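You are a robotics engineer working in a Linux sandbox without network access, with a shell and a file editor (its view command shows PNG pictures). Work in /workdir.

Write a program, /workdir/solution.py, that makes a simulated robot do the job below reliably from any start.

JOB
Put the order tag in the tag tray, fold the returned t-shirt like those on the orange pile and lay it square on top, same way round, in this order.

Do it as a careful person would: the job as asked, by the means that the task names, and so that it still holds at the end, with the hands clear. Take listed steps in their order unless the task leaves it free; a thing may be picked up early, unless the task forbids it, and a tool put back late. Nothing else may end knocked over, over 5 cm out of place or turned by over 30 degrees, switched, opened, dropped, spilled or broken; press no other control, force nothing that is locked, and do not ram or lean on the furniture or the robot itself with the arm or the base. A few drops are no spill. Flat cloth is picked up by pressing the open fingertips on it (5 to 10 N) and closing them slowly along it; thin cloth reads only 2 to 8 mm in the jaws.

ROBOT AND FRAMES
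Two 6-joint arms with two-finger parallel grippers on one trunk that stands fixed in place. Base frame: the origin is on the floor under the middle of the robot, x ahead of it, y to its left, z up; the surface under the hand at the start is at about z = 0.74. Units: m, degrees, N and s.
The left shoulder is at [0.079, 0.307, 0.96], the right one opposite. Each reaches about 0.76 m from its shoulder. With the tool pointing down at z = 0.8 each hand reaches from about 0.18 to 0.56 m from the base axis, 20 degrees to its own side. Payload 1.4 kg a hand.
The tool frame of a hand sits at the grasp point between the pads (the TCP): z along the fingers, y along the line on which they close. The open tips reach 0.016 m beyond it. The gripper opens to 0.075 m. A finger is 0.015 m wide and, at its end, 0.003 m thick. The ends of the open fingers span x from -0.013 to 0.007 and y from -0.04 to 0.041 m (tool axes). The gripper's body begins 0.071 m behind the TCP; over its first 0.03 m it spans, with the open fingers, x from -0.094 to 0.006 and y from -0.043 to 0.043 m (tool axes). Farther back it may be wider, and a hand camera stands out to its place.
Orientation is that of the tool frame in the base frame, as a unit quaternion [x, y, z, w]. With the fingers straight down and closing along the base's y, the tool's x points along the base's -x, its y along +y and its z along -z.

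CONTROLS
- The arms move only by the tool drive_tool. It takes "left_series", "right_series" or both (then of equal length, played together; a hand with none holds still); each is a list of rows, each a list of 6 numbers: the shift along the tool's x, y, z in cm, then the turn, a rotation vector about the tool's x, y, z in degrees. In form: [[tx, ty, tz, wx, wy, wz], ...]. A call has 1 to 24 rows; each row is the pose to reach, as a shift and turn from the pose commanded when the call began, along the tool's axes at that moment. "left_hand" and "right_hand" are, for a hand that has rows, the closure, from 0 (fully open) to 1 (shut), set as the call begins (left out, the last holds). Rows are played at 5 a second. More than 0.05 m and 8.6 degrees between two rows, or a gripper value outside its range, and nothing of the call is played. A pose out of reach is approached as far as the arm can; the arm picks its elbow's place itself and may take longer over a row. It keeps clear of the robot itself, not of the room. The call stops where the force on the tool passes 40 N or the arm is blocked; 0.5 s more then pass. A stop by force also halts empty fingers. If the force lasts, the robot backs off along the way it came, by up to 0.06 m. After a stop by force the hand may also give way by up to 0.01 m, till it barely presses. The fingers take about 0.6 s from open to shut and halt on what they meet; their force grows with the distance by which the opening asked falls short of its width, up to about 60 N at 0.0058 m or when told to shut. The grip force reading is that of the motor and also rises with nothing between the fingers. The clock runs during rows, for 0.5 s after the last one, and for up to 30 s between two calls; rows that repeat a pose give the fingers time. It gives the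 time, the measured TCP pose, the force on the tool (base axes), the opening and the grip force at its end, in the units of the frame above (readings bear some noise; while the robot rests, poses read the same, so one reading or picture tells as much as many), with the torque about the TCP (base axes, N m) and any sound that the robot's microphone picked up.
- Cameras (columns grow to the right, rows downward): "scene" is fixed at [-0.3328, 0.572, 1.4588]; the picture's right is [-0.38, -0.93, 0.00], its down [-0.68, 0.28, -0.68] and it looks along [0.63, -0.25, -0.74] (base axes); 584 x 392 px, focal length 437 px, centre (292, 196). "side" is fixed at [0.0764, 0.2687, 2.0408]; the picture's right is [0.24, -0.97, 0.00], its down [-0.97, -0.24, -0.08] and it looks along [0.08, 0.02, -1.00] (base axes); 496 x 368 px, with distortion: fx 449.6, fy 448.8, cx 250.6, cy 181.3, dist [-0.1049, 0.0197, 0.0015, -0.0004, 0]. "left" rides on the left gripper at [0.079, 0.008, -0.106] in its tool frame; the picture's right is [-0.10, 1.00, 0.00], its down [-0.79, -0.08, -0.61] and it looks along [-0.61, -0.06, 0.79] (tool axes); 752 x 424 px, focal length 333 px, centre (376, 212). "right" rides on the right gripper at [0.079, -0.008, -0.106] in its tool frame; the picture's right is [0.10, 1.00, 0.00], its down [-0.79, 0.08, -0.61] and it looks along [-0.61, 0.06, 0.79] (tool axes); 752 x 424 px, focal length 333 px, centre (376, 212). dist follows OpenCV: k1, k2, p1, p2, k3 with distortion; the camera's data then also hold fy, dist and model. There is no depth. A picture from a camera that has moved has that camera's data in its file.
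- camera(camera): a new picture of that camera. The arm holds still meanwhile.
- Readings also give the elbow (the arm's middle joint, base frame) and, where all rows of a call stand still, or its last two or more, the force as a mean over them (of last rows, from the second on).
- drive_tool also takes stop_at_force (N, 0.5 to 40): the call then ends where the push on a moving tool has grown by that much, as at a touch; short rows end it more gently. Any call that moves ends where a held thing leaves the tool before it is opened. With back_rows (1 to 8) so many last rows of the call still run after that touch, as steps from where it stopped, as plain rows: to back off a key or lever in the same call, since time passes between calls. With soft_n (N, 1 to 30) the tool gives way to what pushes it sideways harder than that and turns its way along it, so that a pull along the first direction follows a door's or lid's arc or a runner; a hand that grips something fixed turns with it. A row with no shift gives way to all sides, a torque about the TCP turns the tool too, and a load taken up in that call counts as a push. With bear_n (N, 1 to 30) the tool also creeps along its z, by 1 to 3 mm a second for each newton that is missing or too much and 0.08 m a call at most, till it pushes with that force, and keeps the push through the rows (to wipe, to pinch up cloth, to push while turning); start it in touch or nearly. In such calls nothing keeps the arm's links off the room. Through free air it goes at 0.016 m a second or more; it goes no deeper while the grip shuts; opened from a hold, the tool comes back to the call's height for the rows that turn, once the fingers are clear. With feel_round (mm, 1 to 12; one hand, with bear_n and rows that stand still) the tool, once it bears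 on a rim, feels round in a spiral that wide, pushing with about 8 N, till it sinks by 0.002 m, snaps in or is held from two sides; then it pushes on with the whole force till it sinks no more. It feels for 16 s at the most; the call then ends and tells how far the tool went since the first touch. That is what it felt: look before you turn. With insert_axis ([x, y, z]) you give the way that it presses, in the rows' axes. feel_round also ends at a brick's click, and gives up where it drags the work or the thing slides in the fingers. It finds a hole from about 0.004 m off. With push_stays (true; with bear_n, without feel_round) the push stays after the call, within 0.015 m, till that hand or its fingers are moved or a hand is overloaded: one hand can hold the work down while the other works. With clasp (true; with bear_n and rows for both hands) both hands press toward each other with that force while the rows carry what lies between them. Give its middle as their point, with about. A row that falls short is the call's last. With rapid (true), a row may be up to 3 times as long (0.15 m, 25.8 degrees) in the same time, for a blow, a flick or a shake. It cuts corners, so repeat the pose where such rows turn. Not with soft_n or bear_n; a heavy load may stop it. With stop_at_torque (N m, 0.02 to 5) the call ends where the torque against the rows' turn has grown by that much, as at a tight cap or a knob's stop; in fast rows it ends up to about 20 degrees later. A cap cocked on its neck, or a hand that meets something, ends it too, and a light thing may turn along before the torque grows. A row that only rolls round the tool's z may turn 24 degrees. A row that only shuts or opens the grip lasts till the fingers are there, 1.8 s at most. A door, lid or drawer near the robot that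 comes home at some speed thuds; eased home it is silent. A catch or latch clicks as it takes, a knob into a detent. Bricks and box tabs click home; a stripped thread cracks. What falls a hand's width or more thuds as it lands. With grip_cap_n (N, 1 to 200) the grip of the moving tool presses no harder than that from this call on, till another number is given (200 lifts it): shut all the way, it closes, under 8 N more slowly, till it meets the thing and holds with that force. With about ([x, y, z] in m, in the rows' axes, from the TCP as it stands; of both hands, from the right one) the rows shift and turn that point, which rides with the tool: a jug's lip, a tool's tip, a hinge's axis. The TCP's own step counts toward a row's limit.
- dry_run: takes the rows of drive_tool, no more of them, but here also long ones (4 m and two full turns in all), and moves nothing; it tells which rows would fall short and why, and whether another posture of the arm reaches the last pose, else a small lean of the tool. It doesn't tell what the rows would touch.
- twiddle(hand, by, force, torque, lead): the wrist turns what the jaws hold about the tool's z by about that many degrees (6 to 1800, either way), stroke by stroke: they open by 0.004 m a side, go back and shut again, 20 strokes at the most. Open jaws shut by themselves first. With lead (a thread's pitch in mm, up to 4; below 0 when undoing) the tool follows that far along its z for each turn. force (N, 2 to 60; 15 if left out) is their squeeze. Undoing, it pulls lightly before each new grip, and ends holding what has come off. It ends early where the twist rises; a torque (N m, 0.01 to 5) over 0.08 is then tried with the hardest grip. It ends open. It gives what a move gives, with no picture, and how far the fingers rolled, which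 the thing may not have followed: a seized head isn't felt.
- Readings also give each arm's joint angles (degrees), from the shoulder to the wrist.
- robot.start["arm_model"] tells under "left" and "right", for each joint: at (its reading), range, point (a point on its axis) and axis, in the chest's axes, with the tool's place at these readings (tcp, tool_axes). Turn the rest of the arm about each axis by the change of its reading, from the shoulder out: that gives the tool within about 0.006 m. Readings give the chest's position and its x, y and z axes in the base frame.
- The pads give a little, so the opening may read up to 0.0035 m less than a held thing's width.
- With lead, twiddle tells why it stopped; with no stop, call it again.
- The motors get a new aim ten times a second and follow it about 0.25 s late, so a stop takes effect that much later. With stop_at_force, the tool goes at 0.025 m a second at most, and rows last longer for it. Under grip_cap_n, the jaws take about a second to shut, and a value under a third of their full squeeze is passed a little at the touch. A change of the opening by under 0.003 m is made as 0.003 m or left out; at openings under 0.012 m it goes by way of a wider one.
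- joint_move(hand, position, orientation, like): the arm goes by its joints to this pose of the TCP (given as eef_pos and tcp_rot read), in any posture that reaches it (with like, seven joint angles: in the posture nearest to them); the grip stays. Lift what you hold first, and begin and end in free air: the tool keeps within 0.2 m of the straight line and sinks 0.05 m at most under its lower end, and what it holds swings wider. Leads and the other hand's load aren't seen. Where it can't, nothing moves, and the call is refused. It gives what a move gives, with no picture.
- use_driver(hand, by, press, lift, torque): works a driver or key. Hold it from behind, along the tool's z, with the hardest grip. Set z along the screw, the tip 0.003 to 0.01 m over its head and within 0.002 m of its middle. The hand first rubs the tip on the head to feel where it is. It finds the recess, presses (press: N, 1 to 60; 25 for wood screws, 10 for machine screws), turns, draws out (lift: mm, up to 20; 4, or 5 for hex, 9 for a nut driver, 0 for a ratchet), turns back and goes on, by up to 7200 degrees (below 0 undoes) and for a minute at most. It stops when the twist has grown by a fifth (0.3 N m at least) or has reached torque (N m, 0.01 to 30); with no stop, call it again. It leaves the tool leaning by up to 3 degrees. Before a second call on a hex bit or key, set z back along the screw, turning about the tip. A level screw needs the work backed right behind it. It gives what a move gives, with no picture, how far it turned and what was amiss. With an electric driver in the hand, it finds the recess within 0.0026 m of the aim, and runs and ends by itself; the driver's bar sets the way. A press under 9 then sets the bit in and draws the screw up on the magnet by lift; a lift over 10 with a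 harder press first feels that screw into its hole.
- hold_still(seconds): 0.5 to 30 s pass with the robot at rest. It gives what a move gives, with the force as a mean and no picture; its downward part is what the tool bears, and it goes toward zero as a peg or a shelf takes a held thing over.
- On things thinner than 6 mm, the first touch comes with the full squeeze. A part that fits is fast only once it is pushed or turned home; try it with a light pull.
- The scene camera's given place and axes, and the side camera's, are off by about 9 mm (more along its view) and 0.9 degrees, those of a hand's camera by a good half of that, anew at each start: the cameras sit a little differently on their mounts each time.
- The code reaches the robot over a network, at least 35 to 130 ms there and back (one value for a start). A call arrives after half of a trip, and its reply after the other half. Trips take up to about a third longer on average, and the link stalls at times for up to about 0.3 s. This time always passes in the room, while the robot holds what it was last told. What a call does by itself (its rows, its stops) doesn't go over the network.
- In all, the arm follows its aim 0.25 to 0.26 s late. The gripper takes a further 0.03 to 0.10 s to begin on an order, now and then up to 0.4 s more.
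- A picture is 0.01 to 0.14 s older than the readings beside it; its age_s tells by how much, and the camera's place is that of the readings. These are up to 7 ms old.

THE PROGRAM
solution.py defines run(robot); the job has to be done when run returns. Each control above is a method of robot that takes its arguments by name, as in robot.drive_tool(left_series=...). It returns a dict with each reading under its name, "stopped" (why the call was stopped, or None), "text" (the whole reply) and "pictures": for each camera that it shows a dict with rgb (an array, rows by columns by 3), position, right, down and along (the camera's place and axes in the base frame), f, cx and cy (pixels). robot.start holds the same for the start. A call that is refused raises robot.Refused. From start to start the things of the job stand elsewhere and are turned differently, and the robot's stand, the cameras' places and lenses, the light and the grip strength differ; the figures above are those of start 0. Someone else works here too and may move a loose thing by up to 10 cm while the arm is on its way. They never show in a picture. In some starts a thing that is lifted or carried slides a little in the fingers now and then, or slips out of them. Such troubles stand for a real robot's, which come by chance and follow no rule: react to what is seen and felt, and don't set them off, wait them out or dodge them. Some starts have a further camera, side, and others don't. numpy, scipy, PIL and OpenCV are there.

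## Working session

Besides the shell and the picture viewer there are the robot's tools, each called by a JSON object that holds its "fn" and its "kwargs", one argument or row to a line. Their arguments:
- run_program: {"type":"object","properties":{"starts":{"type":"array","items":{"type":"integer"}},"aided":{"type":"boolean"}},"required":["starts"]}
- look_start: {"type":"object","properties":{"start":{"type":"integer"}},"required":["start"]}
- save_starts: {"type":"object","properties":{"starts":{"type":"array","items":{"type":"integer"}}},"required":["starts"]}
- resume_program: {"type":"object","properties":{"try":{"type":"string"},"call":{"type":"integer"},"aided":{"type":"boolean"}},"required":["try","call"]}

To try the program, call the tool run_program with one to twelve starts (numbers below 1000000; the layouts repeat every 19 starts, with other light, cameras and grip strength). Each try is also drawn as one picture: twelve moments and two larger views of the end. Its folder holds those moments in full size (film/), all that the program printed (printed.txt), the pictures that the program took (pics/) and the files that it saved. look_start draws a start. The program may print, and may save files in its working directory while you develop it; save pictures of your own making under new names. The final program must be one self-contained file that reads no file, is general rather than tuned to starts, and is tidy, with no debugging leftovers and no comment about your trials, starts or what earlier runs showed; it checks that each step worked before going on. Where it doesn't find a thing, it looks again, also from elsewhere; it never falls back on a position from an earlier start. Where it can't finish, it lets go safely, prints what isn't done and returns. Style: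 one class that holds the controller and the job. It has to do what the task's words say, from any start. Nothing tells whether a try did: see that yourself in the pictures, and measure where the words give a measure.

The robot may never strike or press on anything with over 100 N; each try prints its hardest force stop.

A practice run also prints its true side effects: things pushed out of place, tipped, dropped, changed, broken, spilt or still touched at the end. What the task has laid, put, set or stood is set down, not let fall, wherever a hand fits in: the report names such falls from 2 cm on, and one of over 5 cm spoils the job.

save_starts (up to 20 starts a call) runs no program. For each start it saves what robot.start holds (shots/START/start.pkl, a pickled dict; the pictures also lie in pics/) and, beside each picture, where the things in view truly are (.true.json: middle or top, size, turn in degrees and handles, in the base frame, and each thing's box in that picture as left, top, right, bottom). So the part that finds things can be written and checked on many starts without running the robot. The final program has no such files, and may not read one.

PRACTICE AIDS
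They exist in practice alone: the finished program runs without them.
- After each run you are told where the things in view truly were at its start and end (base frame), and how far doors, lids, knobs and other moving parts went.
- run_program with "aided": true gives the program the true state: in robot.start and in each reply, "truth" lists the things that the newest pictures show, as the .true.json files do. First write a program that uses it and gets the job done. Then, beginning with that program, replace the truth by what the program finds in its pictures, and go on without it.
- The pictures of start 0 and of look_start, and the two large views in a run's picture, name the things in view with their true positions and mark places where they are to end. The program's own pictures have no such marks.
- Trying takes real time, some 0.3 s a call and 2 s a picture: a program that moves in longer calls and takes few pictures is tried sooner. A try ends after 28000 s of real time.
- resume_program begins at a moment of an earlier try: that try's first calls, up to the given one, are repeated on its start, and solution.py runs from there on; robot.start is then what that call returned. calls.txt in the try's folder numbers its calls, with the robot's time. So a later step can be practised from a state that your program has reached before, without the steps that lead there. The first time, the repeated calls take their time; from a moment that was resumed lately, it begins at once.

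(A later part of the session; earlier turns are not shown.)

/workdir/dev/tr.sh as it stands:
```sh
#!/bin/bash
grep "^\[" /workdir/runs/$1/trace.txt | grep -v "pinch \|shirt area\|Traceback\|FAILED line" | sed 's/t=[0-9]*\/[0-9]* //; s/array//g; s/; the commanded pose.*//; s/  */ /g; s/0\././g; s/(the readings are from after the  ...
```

```bash
cd /workdir && for n in 48 49 53; do echo "=== $n"; dev/tr.sh 036_start$n 250; done
```

```text
=== 48
[0] STEP survey
[53] STEP put_tag_in_tray
[81] STEP fold_and_pile
[89] tray from [ .533 .33 88.3 ] to [ .54 .44 88.3 ]
[105] TRAY True [ .545 .44 88.608] [.529, .451, .757] -9.0
[117] grasp any
[129] width .187
[129] lay .187 [.36 .02 . ] .25
[148] grasp ('hem', 'sleeve', False)
[161] width .255
[161] lay .255 [.27 .02 . ] .33
[181] grasp ('hem', 'hem', True)
[195] width .256
[195] lay .256 [.65 . . ] -.42
[214] grasp ('sleeve', 'sleeve', False)
[228] width .356
[228] lay .356 [.27 .02 . ] .33
[247] grasp ('hem', 'hem', True)
[261] width .274
[261] lay .274 [.65 . . ] -.42
[280] grasp ('sleeve', 'sleeve', False)
[295] width .407
[295] lay .407 [.27 .02 . ] .33
[314] grasp ('hem', 'hem', True)
[328] width .287
[328] lay .287 [.65 . . ] -.42
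[347] FLAT [ 6.81000e-01 -6.00000e-03 1.81923e+02]
[403] STRIP
[412] EMPTY ['right']
[419] EMPTY ['right']
[426] EMPTY ['right']
[443] PACKET False [.492 .007 1.434 .377 .18 ] out .043 sun None
[452] EMPTY ['left', 'right']
[459] EMPTY ['left', 'right']
[466] EMPTY ['left']
[483] PACKET False [.489 .004 1.557 .37 .179] out .05 sun None
[492] EMPTY ['left', 'right']
[499] EMPTY ['left']
[522] PACKET True [.596 .003 .325 .197 .189] out .009 sun None
[526] pile guess [ .541 -.331 26.601] seen [ .528 -.331 25.767] [ .549 -.314 27. ] [[1.0, -11.0, 1.0], [7.0, -5.0, -2.0]]
[526] pile to [.348 .002 .325]
[552] drag right [ .528 -.331 .813] [ .36 -.22 .813] tilt [0, 0, 0, 0, 0] [0, 6, 4, 10, 17, 19, 23, 25, 25, 23, 24, 24, 24, 24, 25, 22, 24, 25, 21, 21, 22, 21]
[556] pile guess [ .364 -.219 .351] seen [ .371 -.215 8.402] [ .386 -.207 1. ] [[9.0, -4.0, 1.0], [14.0, 2.0, -2.0]]
[565] pile guess [ .345 -.142 17.836] seen [ .358 -.13 14.605] [ .37 -.121 16. ] [[7.0, -7.0, 1.0], [13.0, 1.0, -1.0]]
[574] pile guess [ .352 -.092 5.018] seen [ .358 -.086 2.321] [ .369 -.079 4. ] [[9.0, -4.0, 1.0], [12.0, -3.0, .0]]
[583] pile guess [ .345 -.042 1.83 ] seen [ .355 -.036 -1.778] [ .365 -.03 . ] [[8.0, -6.0, 1.0], [1.0, -4.0, .0]]
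[592] pile guess [ .352 -.016 .199] seen [ .356 -.012 -1.332] [ .365 -.006 . ] [[9.0, -5.0, 1.0], [11.0, -3.0, 1.0]]
[592] SLID True [ .008 -.013 -1.657]
[602] pile guess [ .356 -.012 -1.332] seen [ .356 -.011 -.698] [ .365 -.006 . ] [[9.0, -5.0, 1.0], [11.0, -3.0, 1.0]]
[624] INSPECT True [-.039 -.011 1.191]
[624] JUDGE corners [[-118, 92], [-117, -86], [111, -46], [85, 85]] neck [94, -12] own [[42, 32], [30, -99], [-66, -72], [-7, 53]] z [7, 22, 13, 14, 2] top .038
[624] [ .364 -.004 1. ] [[9.0, -7.0, 1.0], [12.0, -5.0, .0]]
[624] STEP put_pile_back
[628] pile guess [ .356 -.011 -.698] seen [ .359 -.002 -.04 ] [ .364 -.004 1. ] [[9.0, -7.0, 1.0], [12.0, -5.0, .0]]
[628] pile to [ .528 -.331 25.767]
[637] pile guess [ .374 -.077 9.394] seen [ .368 -.06 1.667] [ .376 -.058 11. ] [[9.0, -3.0, 1.0], [11.0, -2.0, .0]]
[646] pile guess [ .401 -.133 9.694] seen [ .397 -.13 9.252] [ .407 -.126 1. ] [[9.0, -3.0, 1.0], [11.0, -2.0, .0]]
[655] pile guess [ .438 -.192 2.492] seen [ .439 -.195 19.289] [ .449 -.183 2. ] [[6.0, -9.0, 1.0], [7.0, -9.0, 1.0]]
[664] pile guess [ .466 -.225 26.113] seen [ .469 -.231 24.213] [ .477 -.213 25. ] [[3.0, -12.0, 1.0], [4.0, -12.0, 1.0]]
[675] pile guess [ .496 -.257 33.427] seen [ .491 -.255 32.616] [ .501 -.236 34. ] [[3.0, -1.0, .0], [4.0, -11.0, .0]]
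[684] pile guess [ .498 -.295 25.792] seen [ .5 -.291 24.807] [ .512 -.273 26. ] [[3.0, -12.0, .0], [5.0, -11.0, 1.0]]
[693] pile guess [ .509 -.335 25.299] seen [ .512 -.333 22.282] [ .525 -.314 23. ] [[5.0, -12.0, 1.0], [6.0, -9.0, 1.0]]
[702] pile guess [ .529 -.325 25.474] seen [ .522 -.33 24.317] [ .535 -.309 25. ] [[4.0, -12.0, 1.0], [3.0, -9.0, 1.0]]
[702] SLID True [-.007 . -1.45 ]
[706] JUDGE corners [[-120, 91], [-117, -88], [112, -46], [84, 86]] neck [95, -10] own [[42, 32], [31, -98], [-64, -74], [-8, 52]] z [7, 21, 13, 14, 2] top .038
[706] STEP put_tray_back
[706] tray from [ .545 .44 88.608] to [ .533 .33 88.3 ]
[722] TRAY True [ .536 .332 88.728] [.523, .343, .757] -89.0
[722] STEP rest
[724] end
=== 49
[0] STEP survey
[49] STEP put_tag_in_tray
[78] STEP fold_and_pile
[86] tray from [ .525 .127 88.436] to [ .52 .3 88.436]
[102] TRAY True [ .521 .298 88.216] [.512, .31, .757] -91.0
[126] grasp any
[137] width .219
[137] lay .219 [ .35 -.11 . ] .25
[156] grasp ('hem', 'hem', False)
[169] width .305
[169] lay .305 [ .27 -.11 . ] .33
[188] grasp ('hem', 'hem', True)
[203] width .358
[203] lay .358 [ .27 -.11 . ] .33
[222] grasp ('sleeve', 'sleeve', False)
[237] width .338
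[237] lay .338 [ .27 -.11 . ] .33
[256] grasp ('hem', 'hem', True)
[269] width .289
[269] lay .289 [.65 . . ] -.42
[288] grasp ('sleeve', 'sleeve', False)
[302] width .471
[302] lay .471 [ .27 -.11 . ] .33
[321] grasp ('hem', 'hem', True)
[333] width .3
[333] lay .3 [.65 . . ] -.42
[352] FLAT [6.78000e-01 1.10000e-02 1.79388e+02]
[407] STRIP
[432] PACKET True [.602 .027 .46 .216 .2 ] out .018 sun [-.039 -.017 2.47 ]
[436] pile guess [ .48 -.631 328.803] seen [ .481 -.629 33.312] [ .512 -.617 -28. ] [[-1.0, -5.0, 1.0], [5.0, 1.0, -2.0]]
[436] pile to [.344 .025 .46 ]
[463] drag right [ .449 -.589 .813] [ .333 -.277 .813] tilt [6, 0, 0, 0, 0] [7, 10, 17, 21, 21, 21, 22, 21, 23, 23, 23, 25, 24, 24, 24, 23, 22, 24, 24, 23, 23, 24, 22]
[467] pile guess [ 3.63000e-01 -3.15000e-01 3.55913e+02] seen [ 3.81000e-01 -2.89000e-01 3.54911e+02] [ .401 -.278 -4. ] [[7.0, -12.0, 1.0], [13.0, -9.0, -1.0]]
[485] drag right [ .381 -.289 .813] [ .34 -.12 .813] tilt [0, 0, 0, 0, 0] [1, 15, 22, 22, 24, 22, 22, 20, 22, 18, 21, 20, 20, 19]
[489] pile guess [ 3.35000e-01 -1.21000e-01 3.60406e+02] seen [ 3.27000e-01 -1.17000e-01 3.56732e+02] [ .341 -.11 -2. ] [[7.0, -12.0, 1.0], [14.0, -1.0, -1.0]]
[498] pile guess [ 3.32000e-01 -3.80000e-02 3.56732e+02] seen [ 3.43000e-01 -2.90000e-02 3.51054e+02] [ .353 -.023 -7. ] [[8.0, -15.0, 1.0], [13.0, -1.0, -2.0]]
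[507] pile guess [3.40000e-01 4.80000e-02 3.60488e+02] seen [3.48000e-01 5.00000e-02 3.59997e+02] [.356 .056 . ] [[11.0, -9.0, 2.0], [13.0, -2.0, -1.0]]
[516] pile guess [3.43000e-01 3.10000e-02 3.60199e+02] seen [3.4700e-01 3.3000e-02 3.5964e+02] [.356 .039 . ] [[1.0, -9.0, 1.0], [12.0, -3.0, -1.0]]
[516] SLID True [2.0000e-03 8.0000e-03 3.5918e+02]
[525] pile guess [3.4700e-01 3.3000e-02 3.5964e+02] seen [3.47000e-01 3.20000e-02 3.59148e+02] [.356 .039 . ] [[1.0, -9.0, 1.0], [12.0, -3.0, -1.0]]
[547] INSPECT True [-.049 -.004 .117]
[547] JUDGE corners [[-115, 90], [-116, -87], [97, -76], [85, 92]] neck [94, -4] own [[66, 31], [68, -40], [-30, -38], [-48, 100]] z [14, 9, 9, -26, 2] top .035
[547] [.355 .039 . ] [[11.0, -9.0, 1.0], [13.0, -3.0, -1.0]]
[547] STEP put_pile_back
[552] pile guess [3.47000e-01 3.20000e-02 3.59148e+02] seen [3.470e-01 2.700e-02 3.598e+02] [.355 .039 . ] [[11.0, -9.0, 1.0], [13.0, -3.0, -1.0]]
[552] pile to [ .481 -.629 33.312]
[561] pile guess [ 3.66000e-01 -5.00000e-02 3.58827e+02] seen [ 3.67000e-01 -4.00000e-02 3.69207e+02] [ .378 -.034 11. ] [[1.0, -5.0, 1.0], [15.0, 1.0, -1.0]]
[570] pile guess [ 3.83000e-01 -1.15000e-01 3.58741e+02] seen [ 3.87000e-01 -1.13000e-01 3.63238e+02] [ .4 -.106 5. ] [[1.0, -6.0, 1.0], [14.0, -2.0, -1.0]]
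[579] pile guess [ 4.11000e-01 -1.89000e-01 3.62265e+02] seen [ 4.11000e-01 -1.86000e-01 3.71493e+02] [ .425 -.175 13. ] [[1.0, -6.0, 1.0], [14.0, -2.0, .0]]
[589] pile guess [ 4.4500e-01 -2.5900e-01 3.7052e+02] seen [ 4.4300e-01 -2.5500e-01 3.7478e+02] [ .46 -.24 16. ] [[8.0, -9.0, 1.0], [11.0, -6.0, .0]]
[598] pile guess [ 4.81000e-01 -3.26000e-01 3.73807e+02] seen [ 4.78000e-01 -3.28000e-01 3.80474e+02] [ .497 -.308 21. ] [[7.0, -12.0, 1.0], [9.0, -11.0, 1.0]]
[607] pile guess [ .474 -.394 362.69 ] seen [ .484 -.391 357.1 ] [ .505 -.375 -2. ] [[7.0, -11.0, 1.0], [9.0, -11.0, .0]]
[616] pile guess [ .511 -.459 368.34 ] seen [ .509 -.46 373.577] [ .532 -.438 14. ] [[9.0, -8.0, 1.0], [1.0, -8.0, 1.0]]
[625] pile guess [ .508 -.491 36.674] seen [ .513 -.494 357.289] [ .538 -.475 -2. ] [[7.0, -11.0, 1.0], [8.0, -12.0, 1.0]]
[634] pile guess [ .484 -.553 339.505] seen [ .504 -.55 33.246] [ .528 -.537 -29. ] [[4.0, -7.0, 1.0], [4.0, -7.0, 1.0]]
[643] pile guess [ .482 -.627 329.272] seen [ .471 -.625 337.102] [ .5 -.61 -22. ] [[6.0, -9.0, 1.0], [6.0, -9.0, 1.0]]
[643] SLID True [-1.00e-02 4.00e-03 6.79e+00]
[647] JUDGE corners [[-117, -87], [96, -78], [85, 91], [-116, 89]] neck [95, -6] own [[67, 29], [67, -41], [-30, -38], [-46, 93]] z [14, 9, 9, -29, 2] top .035
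[647] STEP put_tray_back
[647] tray from [ .521 .298 88.216] to [ .525 .127 88.436]
[663] TRAY True [ .527 .125 88.119] [.522, .139, .757] -9.0
[663] STEP rest
[665] end
=== 53
[0] STEP survey
[49] STEP put_tag_in_tray
[77] STEP fold_and_pile
[85] tray from [ .457 .198 91.179] to [ .46 .36 91.179]
[101] TRAY True [ .462 .361 91.006] [.476, .35, .757] -89.0
[113] grasp any
[127] width .325
[127] lay .325 [.29 .04 . ] .25
[146] grasp ('hem', 'hem', True)
[157] width .222
[157] lay .222 [.65 . . ] -.42
[176] grasp ('sleeve', 'sleeve', False)
[188] width .329
[188] lay .329 [ .22 -.19 . ] .33
[219] grasp ('hem', 'hem', True)
[232] width .295
[232] lay .295 [.65 . . ] -.42
[251] FLAT [6.7500e-01 5.0000e-03 1.8007e+02]
[305] STRIP
[313] EMPTY ['left']
[336] PACKET True [.583 .018 2.088 .206 .196] out .008 sun None
[340] pile guess [ .404 -.63 -23.123] seen [ .396 -.62 -23.38 ] [ .409 -.625 -25. ] [[.0, -5.0, 1.0], [5.0, 3.0, -1.0]]
[340] pile to [.331 .008 2.088]
[366] drag right [ .396 -.62 .813] [ .36 -.32 .813] tilt [0, 0, 0, 0, 0] [6, 11, 17, 19, 22, 21, 25, 24, 23, 21, 23, 24, 22, 23, 21, 22, 24, 23, 23, 24, 23, 23]
[370] pile guess [ .358 -.318 1.941] seen [ .36 -.311 .624] [ .378 -.311 -1. ] [[6.0, -9.0, 2.0], [11.0, -7.0, -1.0]]
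[405] drag right [ .36 -.311 .813] [.331 .008 .813] tilt [0, 0, 0, 0, 0] [6, 17, 25, 23, 19, 21, 18, 20, 21, 21, 19, 22, 20, 22, 20, 20, 19, 22, 20, 20, 21, 20, 20, 25, 26, 27, 27, 26, 22, 22, 24]
[410] pile guess [.334 .012 2.086] seen [ .325 .02 -9.484] [ .346 .013 -11. ] [[7.0, -19.0, 1.0], [13.0, -16.0, -1.0]]
[419] pile guess [ .316 -.055 -19.95 ] seen [ .32 -.049 -1.668] [ .339 -.05 -11. ] [[7.0, -2.0, 1.0], [12.0, -17.0, -1.0]]
[428] pile guess [ .318 -.066 -6.672] seen [ .318 -.063 -6.562] [ .338 -.064 -7. ] [[6.0, -16.0, 1.0], [11.0, -17.0, -1.0]]
[437] pile guess [.331 .012 3.904] seen [ .34 .025 -9.622] [ .361 .017 -11. ] [[7.0, -19.0, 1.0], [12.0, -15.0, -1.0]]
[446] pile guess [ .337 -.014 -.035] seen [ .338 -.012 -.013] [ .358 -.012 -1. ] [[8.0, -11.0, 2.0], [11.0, -9.0, .0]]
[455] pile guess [.335 .008 1.964] seen [.336 .013 2.085] [.358 .007 . ] [[9.0, -1.0, 2.0], [12.0, -8.0, .0]]
[455] SLID True [ .005 .005 -.003]
[464] pile guess [.336 .013 2.085] seen [.337 .009 1.396] [.358 .007 . ] [[9.0, -1.0, 2.0], [12.0, -8.0, .0]]
[487] INSPECT True [-.048 -.018 -2.798]
[487] JUDGE corners [[-109, 80], [-113, -91], [80, -101], [73, 105]] neck [91, -6] own [[78, 60], [75, -57], [-30, -46], [-20, 75]] z [10, 10, 13, 14, 2] top .038
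[487] [.356 .007 . ] [[11.0, -1.0, 2.0], [14.0, -8.0, .0]]
[487] STEP put_pile_back
[492] pile guess [.337 .009 1.396] seen [.335 .005 .949] [.356 .007 . ] [[11.0, -1.0, 2.0], [14.0, -8.0, .0]]
[492] pile to [ .396 -.62 -23.38 ]
[501] pile guess [ .355 -.073 -.025] seen [ .363 -.066 1.666] [ .379 -.069 9. ] [[1.0, -7.0, 1.0], [15.0, -4.0, .0]]
[510] pile guess [ .378 -.145 1.666] seen [ .379 -.144 9.527] [ .395 -.146 8. ] [[1.0, -5.0, 1.0], [14.0, -4.0, .0]]
[519] pile guess [ .395 -.218 -.939] seen [ .397 -.215 -.547] [ .412 -.219 -2. ] [[8.0, -11.0, 1.0], [1.0, -11.0, 1.0]]
[529] pile guess [ .415 -.293 -1.52 ] seen [ .416 -.29 9.579] [ .43 -.289 8. ] [[1.0, -5.0, 1.0], [13.0, -6.0, 1.0]]
[538] pile guess [ .414 -.366 .145] seen [ .429 -.374 3.549] [ .441 -.373 2. ] [[1.0, -8.0, 1.0], [12.0, -8.0, 2.0]]
[547] pile guess [ .434 -.454 3.549] seen [ .442 -.458 9.386] [ .453 -.453 9. ] [[1.0, -6.0, 1.0], [12.0, -6.0, 1.0]]
[556] pile guess [ .445 -.524 -9.185] seen [ .454 -.527 -5.915] [ .463 -.526 -7. ] [[9.0, -15.0, 1.0], [1.0, -15.0, 1.0]]
[565] pile guess [ .421 -.584 -23.699] seen [ .435 -.585 -26.304] [ .443 -.587 -28. ] [[4.0, -9.0, 1.0], [6.0, -8.0, 1.0]]
[574] pile guess [ .449 -.549 -16.717] seen [ .452 -.544 -17.649] [ .461 -.544 -19. ] [[8.0, -13.0, 1.0], [9.0, -14.0, 1.0]]
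[583] pile guess [ .408 -.593 -35.433] seen [ .431 -.6 -39.654] [ .436 -.604 -41. ] [[3.0, -12.0, .0], [5.0, -12.0, .0]]
[592] pile guess [ .395 -.619 -46.477] seen [ .405 -.628 -51.263] [ .41 -.632 -53. ] [[3.0, -12.0, .0], [5.0, -12.0, .0]]
[601] pile guess [ .333 -.661 -5.29 ] seen [ .345 -.677 -54.254] [ .348 -.679 -56. ] [[5.0, -13.0, .0], [5.0, -12.0, .0]]
[610] pile guess [ .378 -.649 -59.567] seen [ .386 -.651 -6.174] [ .388 -.656 -62. ] [[5.0, -14.0, .0], [6.0, -14.0, .0]]
[619] pile guess [ .364 -.673 -47.271] seen [ .36 -.667 -46.412] [ .366 -.669 -48. ] [[4.0, -12.0, .0], [5.0, -11.0, .0]]
[628] pile guess [ .366 -.68 -51.437] seen [ .362 -.67 -47.667] [ .367 -.672 -49. ] [[4.0, -12.0, .0], [5.0, -12.0, .0]]
[637] pile guess [ .379 -.66 -47.465] seen [ .382 -.656 -54.011] [ .386 -.66 -56. ] [[5.0, -13.0, 1.0], [5.0, -13.0, 1.0]]
[646] pile guess [ .376 -.666 -47.864] seen [ .375 -.664 -48.971] [ .38 -.667 -51. ] [[4.0, -12.0, 1.0], [5.0, -12.0, 1.0]]
[655] pile guess [ .362 -.676 -44.975] seen [ .362 -.677 -43.833] [ .368 -.679 -46. ] [[4.0, -11.0, 1.0], [4.0, -11.0, 1.0]]
[664] pile guess [ .352 -.682 -49.98 ] seen [ .354 -.688 -53.687] [ .358 -.69 -56. ] [[5.0, -13.0, 1.0], [5.0, -13.0, 1.0]]
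[673] pile guess [ .312 -.705 -53.196] seen [ .32 -.713 -58.934] [ .323 -.715 -61. ] [[5.0, -14.0, 1.0], [6.0, -14.0, 1.0]]
[682] pile guess [ .301 -.719 -58.732] seen [ .302 -.724 -62.793] [ .305 -.726 -65. ] [[6.0, -14.0, 1.0], [7.0, -14.0, 1.0]]
[691] pile guess [ .344 -.711 -67.581] seen [ .348 -.709 -77.282] [ .347 -.714 -8. ] [[1.0, -6.0, 1.0], [11.0, -6.0, 1.0]]
[700] pile guess [ .329 -.722 -63.127] seen [ .325 -.714 -62.137] [ .327 -.718 -64. ] [[6.0, -14.0, .0], [6.0, -14.0, .0]]
[709] pile guess [ .31 -.723 -58.141] seen [ .31 -.723 -56.945] [ .314 -.725 -59. ] [[5.0, -13.0, 1.0], [6.0, -14.0, 1.0]]
[709] SLID False [ -.087 -.103 -33.564]
[713] JUDGE corners [[-114, -94], [80, -104], [72, 103], [-110, 77]] neck [91, -6] own [[77, 58], [75, -60], [-30, -48], [-20, 73]] z [10, 10, 13, 13, 2] top .038
[713] FAILED RuntimeError('the pile is not back in its place')
[713] SETDOWN {'left': False, 'right': False}
[715] STEP put_pile_back
[719] pile guess [ .31 -.723 -56.945] seen [ .309 -.723 -56.994] [ .314 -.725 -59. ] [[5.0, -13.0, 1.0], [6.0, -14.0, 1.0]]
[719] pile to [ .396 -.62 -23.38 ]
[728] pile guess [ .321 -.721 -63.039] seen [ .322 -.719 -64.896] [ .325 -.722 -67. ] [[6.0, -14.0, .0], [7.0, -14.0, .0]]
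[737] pile guess [ .302 -.722 -64.694] seen [ .307 -.727 -67.716] [ .308 -.73 -7. ] [[8.0, -11.0, .0], [9.0, -12.0, .0]]
[746] pile guess [ .292 -.735 -63.72 ] seen [ .29 -.735 -62.38 ] [ .293 -.737 -64. ] [[6.0, -14.0, .0], [6.0, -14.0, .0]]
[750] STOP stopped in row 7 (right hand): the force on the tool passed its limit at 49 N 
[750] SHORT right cmd [ .221 -.752 .766] read [ .168 -.764 .765] 7.403 [-3.9, .3, 3.2]
[755] pile guess [ .333 -.724 -61.888] seen [ .288 -.734 -62.56 ] [ .293 -.737 -64. ] [[6.0, -14.0, .0], [6.0, -14.0, .0]]
[759] STOP stopped in row 8 (right hand): the force on the tool passed its limit at 46 N 
[759] SHORT right cmd [ .231 -.721 .766] read [ .169 -.735 .765] 8.245 [-5.1, -.1, 4.3]
[764] pile guess [ .328 -.731 -69.383] seen [ .294 -.734 -63.758] [ .299 -.737 -66. ] [[6.0, -14.0, 1.0], [6.0, -14.0, 1.0]]
[773] pile guess [ .331 -.72 -73.345] seen [ .363 -.72 -82.225] [ .359 -.726 -85. ] [[11.0, -6.0, 1.0], [11.0, -6.0, 1.0]]
[782] pile guess [ .318 -.755 -6.795] seen [ .31 -.738 -57.909] [ .315 -.741 -6. ] [[5.0, -13.0, 1.0], [5.0, -13.0, 1.0]]
[786] SHORT right cmd [ .209 -.726 .767] read [ .176 -.75 .763] 1.086 [-27.4, 2.4, 18.5]
[791] pile guess [ .323 -.734 -63.376] seen [ .311 -.738 -57.698] [ .315 -.741 -6. ] [[5.0, -13.0, 1.0], [5.0, -13.0, 1.0]]
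[800] pile guess [ .294 -.741 -61.041] seen [ .303 -.744 -62.502] [ .306 -.746 -64. ] [[6.0, -14.0, .0], [6.0, -14.0, .0]]
[809] pile guess [ .296 -.752 -56.355] seen [ .295 -.746 -58.989] [ .299 -.748 -61. ] [[5.0, -13.0, .0], [5.0, -13.0, .0]]
[818] pile guess [ .308 -.742 -64.456] seen [ .304 -.742 -61.077] [ .308 -.745 -63. ] [[6.0, -15.0, .0], [5.0, -16.0, .0]]
[827] pile guess [ .287 -.744 -64.42 ] seen [ .287 -.745 -66.876] [ .29 -.748 -69. ] [[7.0, -13.0, .0], [7.0, -13.0, .0]]
[831] STOP stopped in row 6 (right hand): the force on the tool passed its limit at 46 N 
[831] SHORT right cmd [ .211 -.753 .77 ] read [ .169 -.762 .766] 7.246 [-3.5, -1.0, 2.6]
[836] pile guess [ .307 -.742 -66.674] seen [ .288 -.744 -66.583] [ .291 -.748 -69. ] [[7.0, -13.0, 1.0], [7.0, -13.0, 1.0]]
[840] STOP stopped in row 7 (right hand): the force on the tool passed its limit at 51 N 
[840] SHORT right cmd [ .22 -.75 .767] read [ .168 -.763 .765] 7.715 [-4.5, -1.7, 2.4]
[845] pile guess [ .307 -.741 -66.381] seen [ .288 -.744 -66.575] [ .291 -.748 -69. ] [[7.0, -13.0, 1.0], [7.0, -13.0, 1.0]]
[854] pile guess [ .27 -.751 -64.382] seen [ .259 -.746 -59.481] [ .264 -.747 -62. ] [[5.0, -15.0, 1.0], [5.0, -15.0, 1.0]]
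[858] STOP stopped in row 9 (right hand): the force on the tool passed its limit at 43 N 
[858] SHORT right cmd [ .204 -.727 .766] read [ .169 -.734 .765] 6.644 [-4.7, -1.0, 3.1]
[863] pile guess [ .299 -.74 -66.304] seen [ .297 -.742 -67.963] [ .299 -.746 -7. ] [[7.0, -12.0, .0], [7.0, -12.0, .0]]
[872] pile guess [ .281 -.75 -63.967] seen [ .282 -.744 -62.879] [ .285 -.747 -65. ] [[6.0, -16.0, .0], [6.0, -16.0, .0]]
[881] pile guess [ .294 -.743 -68.925] seen [ .319 -.74 -82.497] [ .316 -.745 -85. ] [[1.0, -8.0, .0], [1.0, -8.0, .0]]
[890] pile guess [ .299 -.751 -68.342] seen [ .295 -.743 -68.429] [ .297 -.747 -71. ] [[8.0, -12.0, 1.0], [8.0, -12.0, 1.0]]
[899] pile guess [ .279 -.751 -64.433] seen [ .277 -.745 -61.894] [ .281 -.747 -64. ] [[6.0, -16.0, .0], [6.0, -16.0, .0]]
[908] pile guess [ .295 -.739 -63.871] seen [ .288 -.742 -62.762] [ .292 -.745 -65. ] [[5.0, -16.0, 1.0], [5.0, -16.0, 1.0]]
[912] STOP stopped in row 7 (right hand): the force on the tool passed its limit at 47 N 
[912] SHORT right cmd [ .237 -.748 .767] read [ .168 -.768 .766] 7.632 [-3.5, -.9, 2.0]
[917] pile guess [ .331 -.732 -62.27 ] seen [ .287 -.742 -62.895] [ .292 -.745 -65. ] [[5.0, -16.0, 1.0], [5.0, -16.0, 1.0]]
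[926] pile guess [ .33 -.732 -62.404] seen [ .369 -.73 -71.743] [ .368 -.736 -75. ] [[9.0, -1.0, 1.0], [9.0, -1.0, 1.0]]
[935] pile guess [ .309 -.758 -53.172] seen [ .295 -.742 -47.212] [ .303 -.743 -49. ] [[4.0, -11.0, .0], [4.0, -11.0, .0]]
[935] SLID False [ -.101 -.122 -23.831]
[939] JUDGE corners [[-115, -95], [79, -104], [72, 101], [-110, 77]] neck [90, -6] own [[76, 57], [74, -59], [-31, -49], [-21, 72]] z [10, 10, 12, 13, 2] top .037
[939] FAILED RuntimeError('the pile is not back in its place')
[939] SETDOWN {'left': False, 'right': False}
[941] STEP put_tray_back
[941] tray from [ .462 .361 91.006] to [ .457 .198 91.179]
[951] FAILED ~~~~~~~~~~~~~~~^^^^^^^^^^^
[951] end
```

```bash
cd /workdir && cat dev/calls.py dev/ends.py dev/seq.py dev/pics.py dev/rep.py; ls runs | tail -15; ls runs/036_start48
```

```text
"""calls.py RUN_startN a b: what was commanded and read"""
from rep import *
L=Log('/workdir/runs/'+sys.argv[1],-1)
for n in range(int(sys.argv[2]),int(sys.argv[3])+1):
    e=L.by[n]; k=e[2]; r=e[3]
    if e[1]=='camera': print(n,'cam',k['camera']); continue
    o={a:(len(v) if 'series' in a else round(v,2)) for a,v in k.items()}; s=f"{n} t={r['time_s']:.1f} {' '.join(a[:1]+a[-2:]+'='+str(v) for a,v in o.items())}"
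    for h in M.HANDS:
        if h+'_series' in k:
            c=e[4][h]; s+=f" | {h[0]} cmd {np.round(c[0],3)} d {np.round(1000*(np.array(r[h+'_eef_pos'])-c[0]))} j {np.round(np.delete(r[h+'_joint angles'],2))} w {r[h+'_grip_width']} f {np.round(r[h+'_wrist_force'])}"
    print(s.replace('. ',' ').replace('.]',']').replace('  ',' ').replace('  ',' '),{a:v for a,v in r.items() if a not in ('truth',) and isinstance(v,str)} or '')
"""ends.py RUN starts: the pictures of the pile at the inspection and at the end"""
from rep import *
T=[]
for s in sys.argv[2].split(','):
    d=f'/workdir/runs/{sys.argv[1]}_start{s}'; L=Log(d,-1)
    laid=[(n,x) for n,t,x in L.states if t=='laid']
    if not laid: continue
    n,st=laid[-1]; N=[k for k in L.shots if k<=n][-4:]; snap=[k for _,t,x in L.data if t=='snap' for k in x][-1:]
    for k in [N[0],N[3]]+snap:
        v=L.view(k); p=(st['places']['pile'] if k in N else L.b.places['pile'])
        G=L.b.to_base(p,L.b.grid((-.17,-.15),(.17,.15),.001)[::-1,::-1]); im=np.ascontiguousarray(L.b.sample(v,v['rgb'].astype('f4'),G,.085)[:,:,::-1]); im=np.clip(im*200/np.percentile(im[...,2],97),0,255).astype('u1')
        T.append(cv2.putText(im,f'{s} #{k}',(3,14),0,.5,(0,255,255),1))
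    T+=[0*T[-1]]*(-len(T)%3)
save(T,6)
"""seq.py run [starts]: one row per try of the charted shirt at each look"""
from rep import *
def panel(L,d,pins=(),res=0.0022,size=0.72,centre=None):
    b=L.b; c=(d['outline'].min(0)+d['outline'].max(0))/2 if centre is None else np.array(centre); G=b.grid(c-size/2,c+size/2,res)[::-1,::-1]; A=0; W=1e-6
    for n in d['views']:
        v=L.view(n); lab=b.sample(v,cv2.erode((v['labels']!=0).astype('u1')|cv2.dilate((v['labels']==3).astype('u1'),np.ones((5,5))),np.ones((3,3))),G,d.get('h',.005))
        e=b.eye(v)[0]; D=np.linalg.norm(G-e[:2],axis=2); h=e[2]-.74; w=lab*(v['focal'][0]*h/(D*D+h*h)/1000)**6*(h*h/(D*D+h*h))**2
        A=A+w[...,None]*b.sample(v,v['rgb'],G,d.get('h',.005))[:,:,::-1]; W=W+w
    im=A/W[...,None]; im=np.ascontiguousarray(np.clip(im*190/np.percentile(im[...,2],97),0,255).astype('u1'))
    px=lambda p:(int((c[1]+size/2-p[1])/res),int((c[0]+size/2-p[0])/res))
    for k,col in(('outline',(255,255,255)),('model',(0,255,0))):
        if d.get(k) is not None and (k!='outline' or OUT): cv2.polylines(im,[np.array([px(p) for p in d[k]])],True,col,1)
    t=d['truth']
    if t:
        for k,p in enumerate(t['own_corners']+[t['neck']]): cv2.circle(im,px(p),2,(255,0,255),-1); cv2.putText(im,'0123n'[k],px(p),0,.5,(0,255,255))
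    for h,p in pins: cv2.drawMarker(im,px(p),(255,0,0) if h=='left' else (0,0,255),1,10,2)
    cv2.putText(im,f"{L.name} #{d['views'][-1]} {t.get('lies_open','')} {np.round(c,2)} {d.get('tag','')}",(2,12),0,.42,(255,255,255)); return im
OUT=os.environ.get('OUT')
def panels(d,**k):
    L=Log(d,-1); L.name=d.split('start')[-1]; T=[]
    for i,(n,tag,x) in enumerate(L.data):
        if tag!='shirt': continue
        pins=[]
        for m,t,y in L.data[i+1:]:
            if t=='shirt': break
            if t=='pinch': pins+=list(y.items())
        T.append(lambda x=x,pins=pins:panel(L,x,pins,**k))
    return T
if __name__=='__main__':
    ds=[f'/workdir/runs/{sys.argv[1]}_start{s}' for s in sys.argv[2].split(',')] if len(sys.argv)>2 and sys.argv[2]!='-' else sorted(glob.glob(f'/workdir/runs/{sys.argv[1]}_start*'))
    sl=eval('slice(%s)'%sys.argv[3]) if len(sys.argv)>3 else slice(None)
    res=float(sys.argv[4]) if len(sys.argv)>4 else 0.0022; size=float(sys.argv[5]) if len(sys.argv)>5 else 0.7
    R=[[f() for f in panels(d,res=res,size=size)[sl]] for d in ds]; R=[r for r in R if r]; cols=int(1920/R[0][0].shape[1]); n=max(map(len,R))
    n=min(cols,n) if n*2>cols else n
    T=[t for r in R for t in r+[0*r[0]]*(-len(r)%n)]; save(T,min(len(T),cols//n*n))
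"""pics.py RUN_startN n1,n2,... [cols] [scale]: logged pictures at or after these calls"""
from rep import *
L=Log('/workdir/runs/'+sys.argv[1],-1); N=[min(k for k in L.shots if k>=int(n)) for n in sys.argv[2].split(',')]
T=[cv2.putText(np.ascontiguousarray(L.view(n)['rgb'][:,:,::-1]),str(n),(5,20),0,.7,(0,255,255),2) for n in N]
save(T,int(sys.argv[3]) if len(sys.argv)>3 else 2,float(sys.argv[4]) if len(sys.argv)>4 else 1)
"""offline access to a logged try"""
import sys; sys.path.insert(0,'/workdir/dev')
from fake import *
import glob
np.set_printoptions(precision=3,suppress=True,linewidth=200)
M=module()
def entries(d):
    out=[]
    with open(d+'/log.pkl','rb') as f:
        while True:
            try: out.append(pickle.load(f))
            except EOFError: return out
class One:
    def __init__(s,start): s.start=start
    def camera(s,camera): return s.next
class Log:
    def __init__(s,d,state=None):
        s.E=entries(d); st=dict(s.E[0][3]); st['pictures']=dict.fromkeys(s.E[0][4]); s.rob=One(st); s.b=M.ShirtFolder(s.rob)
        s.states=[(e[0],e[2],e[3]) for e in s.E if e[1]=='state']; s.shots=[e[0] for e in s.E if e[1]=='camera']; s.by={e[0]:e for e in s.E if e[1] not in('state','start','data')}
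        s.data=[(e[0],e[2],e[3]) for e in s.E if e[1]=='data']
        s.truth={}
        for e in s.by.values():
            for t in e[3].get('truth') or []:
                if not(t['name'].startswith('folded') and t['centre'][2]<0.785): s.truth.setdefault(t['name'],t)
        if state is not None: s.use(state)
    def use(s,i):
        for k,v in s.states[i][2].items():
            if k!='truth': setattr(s.b,k,v)
    def view(s,n):
        s.b.reading=([s.rob.start]+[x[3] for k,x in s.by.items() if k<n and 'left_eef_pos' in x[3]])[-1]
        e=s.by[n]; c=e[2]['camera']; r=dict(e[3]); p=dict(r['pictures'][c]); p['rgb']=cv2.imdecode(p['rgb'],1)[:,:,::-1].copy(); r['pictures']={c:p}; s.rob.next=r
        v=s.b.shoot(c); v['n']=n; v['truth']=r.get('truth'); return v
    def views(s,a=0,b=1e9): return [s.view(n) for n in s.shots if a<=n<=b]
PAL=np.array([[60,60,60],[130,130,60],[255,60,0],[0,110,255],[0,255,255],[200,230,255]],'u1')
def tile(T,cols):
    h=max(t.shape[0] for t in T); w=max(t.shape[1] for t in T); T=[np.pad(t,((0,h-t.shape[0]),(0,w-t.shape[1]),(0,0))) for t in T]
    while len(T)%cols: T.append(0*T[0])
    return np.vstack([np.hstack(T[i:i+cols]) for i in range(0,len(T),cols)])
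def save(T,cols,scale=1,name='m'):
    im=tile(T,cols); cv2.imwrite(f'/workdir/tmp/{name}.png',cv2.resize(im,None,fx=scale,fy=scale,interpolation=cv2.INTER_AREA))
034_start34
034_start37
035_start16
036_start38
036_start39
036_start41
036_start42
036_start44
036_start45
036_start46
036_start48
036_start49
036_start51
036_start53
036_start56
calls.txt
film
film.png
log.pkl
pics
printed.txt
solution.py
trace.txt
```

```bash
cd /workdir/dev && OMP_NUM_THREADS=1 python ends.py 036 48,49,53; cat ../runs/036_start49/printed.txt | head -30
```

```text
(no output)
```

View /workdir/tmp/m.png

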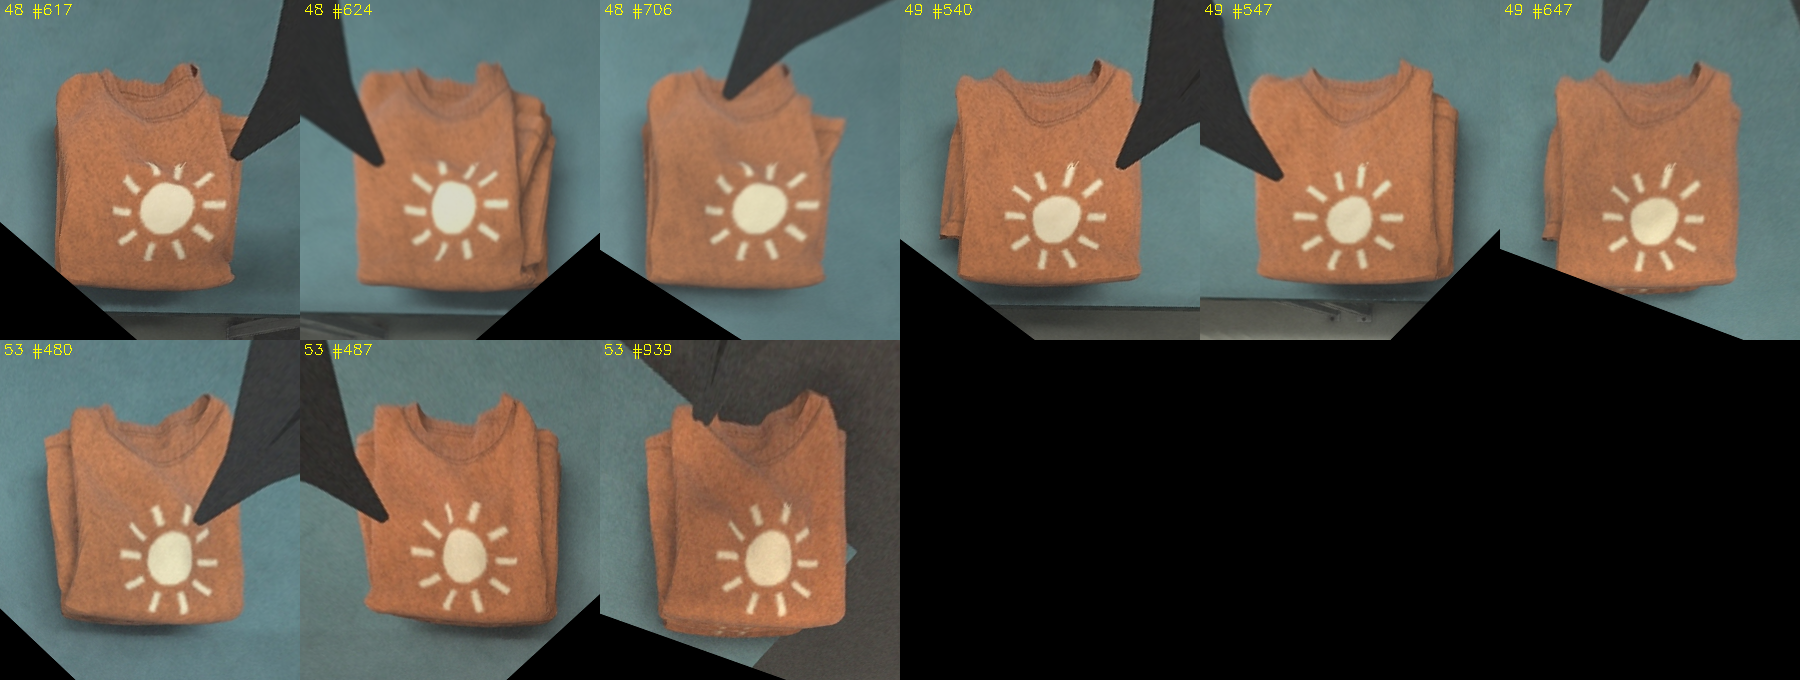

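```bash
cd /workdir && for n in 51 56 38 45; do echo "=== $n"; dev/tr.sh 036_start$n 260 | grep -A7 -m1 "pile to" ; done
```

```text
=== 51
[303] pile to [ .344 .025 -2.812]
[321] drag right [ .534 -.494 .813] [ .361 -.243 .813] tilt [14, 0, 0, 0, 0] [6, 10, 16, 22, 17, 21, 21, 22, 18, 23, 24, 15, 23, 6]
[325] pile guess [ .494 -.376 .144] seen [ .478 -.361 3.847] [ .49 -.376 -3. ] [[56.0, -78.0, -1.0], [115.0, -133.0, 2.0]]
[350] drag right [ .478 -.361 .813] [ .34 -.18 .813] tilt [0, 0, 0, 0, 0] [1, 3, 6, 13, 20, 18, 23, 21, 20, 18, 18, 18, 20, 18, 26, 19, 27, 19, 25, 23, 26]
[362] FAILED RuntimeError('the pile is not to be seen')
[362] SETDOWN {'left': False, 'right': False}
[364] STEP fold_and_pile
[384] grasp any
=== 56
[358] pile to [ .377 -.012 3.909]
[373] drag right [ .504 -.546 .813] [ .383 -.241 .813] tilt [12, 0, 0, 0, 0] [2, 8, 12, 15, 20, 23, 22, 25, 21, 18, 6]
[377] pile guess [ .519 -.475 21.407] seen [ .511 -.468 32.955] [ .541 -.46 3. ] [[-5.0, -105.0, -1.0], [-3.0, -101.0, -6.0]]
[395] drag right [ .482 -.464 .813] [ .391 -.241 .813] tilt [0, 0, 0, 0, 0] [0, 2, 4, 11, 15, 19, 20, 22, 15, 14, 18, 19, 19, 7]
[399] pile guess [ .468 -.357 23.58 ] seen [ .449 -.361 27.732] [ .49 -.353 28. ] []
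[433] drag right [ .449 -.361 .813] [ .387 -.065 .813] tilt [0, 0, 0, 0, 0] [2, 1, 1, 1, 1, 2, 1, 2, 6, 13, 18, 23, 23, 20, 21, 23, 23, 22, 24, 20, 24, 20, 23, 21, 21, 21, 22, 21, 19, 20]
[437] pile guess [ .386 -.067 7.502] seen [ .384 -.087 11.938] [ .412 -.064 13. ] []
[446] pile guess [ .383 -.01 2.504] seen [ .389 -.028 -3.481] [ .414 -.003 -2. ] []
=== 38
[101] pile to [ .46 .66 22.975]
[110] pile guess [.625 .095 4.404] seen [ .638 .095 -.826] [ .649 .088 -2. ] [[.0, -7.0, 1.0], [4.0, -4.0, -1.0]]
[129] drag left [.582 .129 .812] [.538 .448 .813] tilt [22, 14, 10, 8, 10] [10, 15, 17, 21, 20, 18, 24, 15, 19, 19, 15, 15, 17, 18, 6]
[133] pile guess [ .61 .292 12.168] seen [ .594 .293 -1.127] [.662 .084 7. ] [[-6.0, 3.0, -8.0], [-7.0, 203.0, -9.0]]
[137] STOP stopped in row 2 (left hand): the force on the tool passed its limit at 41 N 
[137] SHORT left cmd [.586 .149 .753] read [.59 .149 .8 ] 4.192 [-3.8, -.2, 14.2]
[142] pile guess [ .594 .293 -1.127] seen [ .593 .293 -1.264] [.663 .082 9. ] [[-1.0, 206.0, -11.0]]
[146] SHORT left cmd [.588 .262 .754] read [.622 .251 .783] 1.449 [-1.7, -8.9, 22.2]
=== 45
[101] pile to [ .4 .72 256.544]
[110] pile guess [ 6.47000e-01 -2.40000e-02 2.71353e+02] seen [ 6.47000e-01 -3.20000e-02 2.67178e+02] [ 6.49e-01 -1.50e-02 8.70e+01] [[-1.0, -8.0, 1.0], [3.0, -2.0, -1.0]]
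[119] pile guess [6.23000e-01 4.40000e-02 2.70524e+02] seen [6.32000e-01 2.90000e-02 2.77402e+02] [6.38e-01 4.50e-02 9.70e+01] [[.0, -6.0, 1.0], [4.0, -1.0, -1.0]]
[128] pile guess [6.08000e-01 1.05000e-01 2.73787e+02] seen [6.15000e-01 1.03000e-01 2.77426e+02] [ .621 .118 98. ] [[1.0, -5.0, 1.0], [5.0, -1.0, -1.0]]
[153] drag left [.552 .114 .812] [.565 .412 .813] tilt [16, 12, 10, 10, 14] [8, 12, 18, 21, 22, 23, 22, 21, 20, 20, 22, 20, 22, 22, 20, 23, 21, 21, 20, 23, 20]
[157] pile guess [ .63 .404 256.565] seen [ .632 .384 258.787] [ .631 .402 79. ] [[-1.0, -9.0, 1.0], [1.0, -5.0, .0]]
[178] drag left [.569 .375 .813] [.339 .711 .813] tilt [14, 4, 0, 0, 8] [5, 12, 18, 18, 22, 20, 24, 20, 21, 21, 23, 23, 24, 22, 23, 27, 6]
[182] pile guess [ .497 .56 258.358] seen [ .521 .535 237.575] [ .485 .579 81. ] [[-32.0, -78.0, -5.0], [-3.0, -75.0, -6.0]]
```

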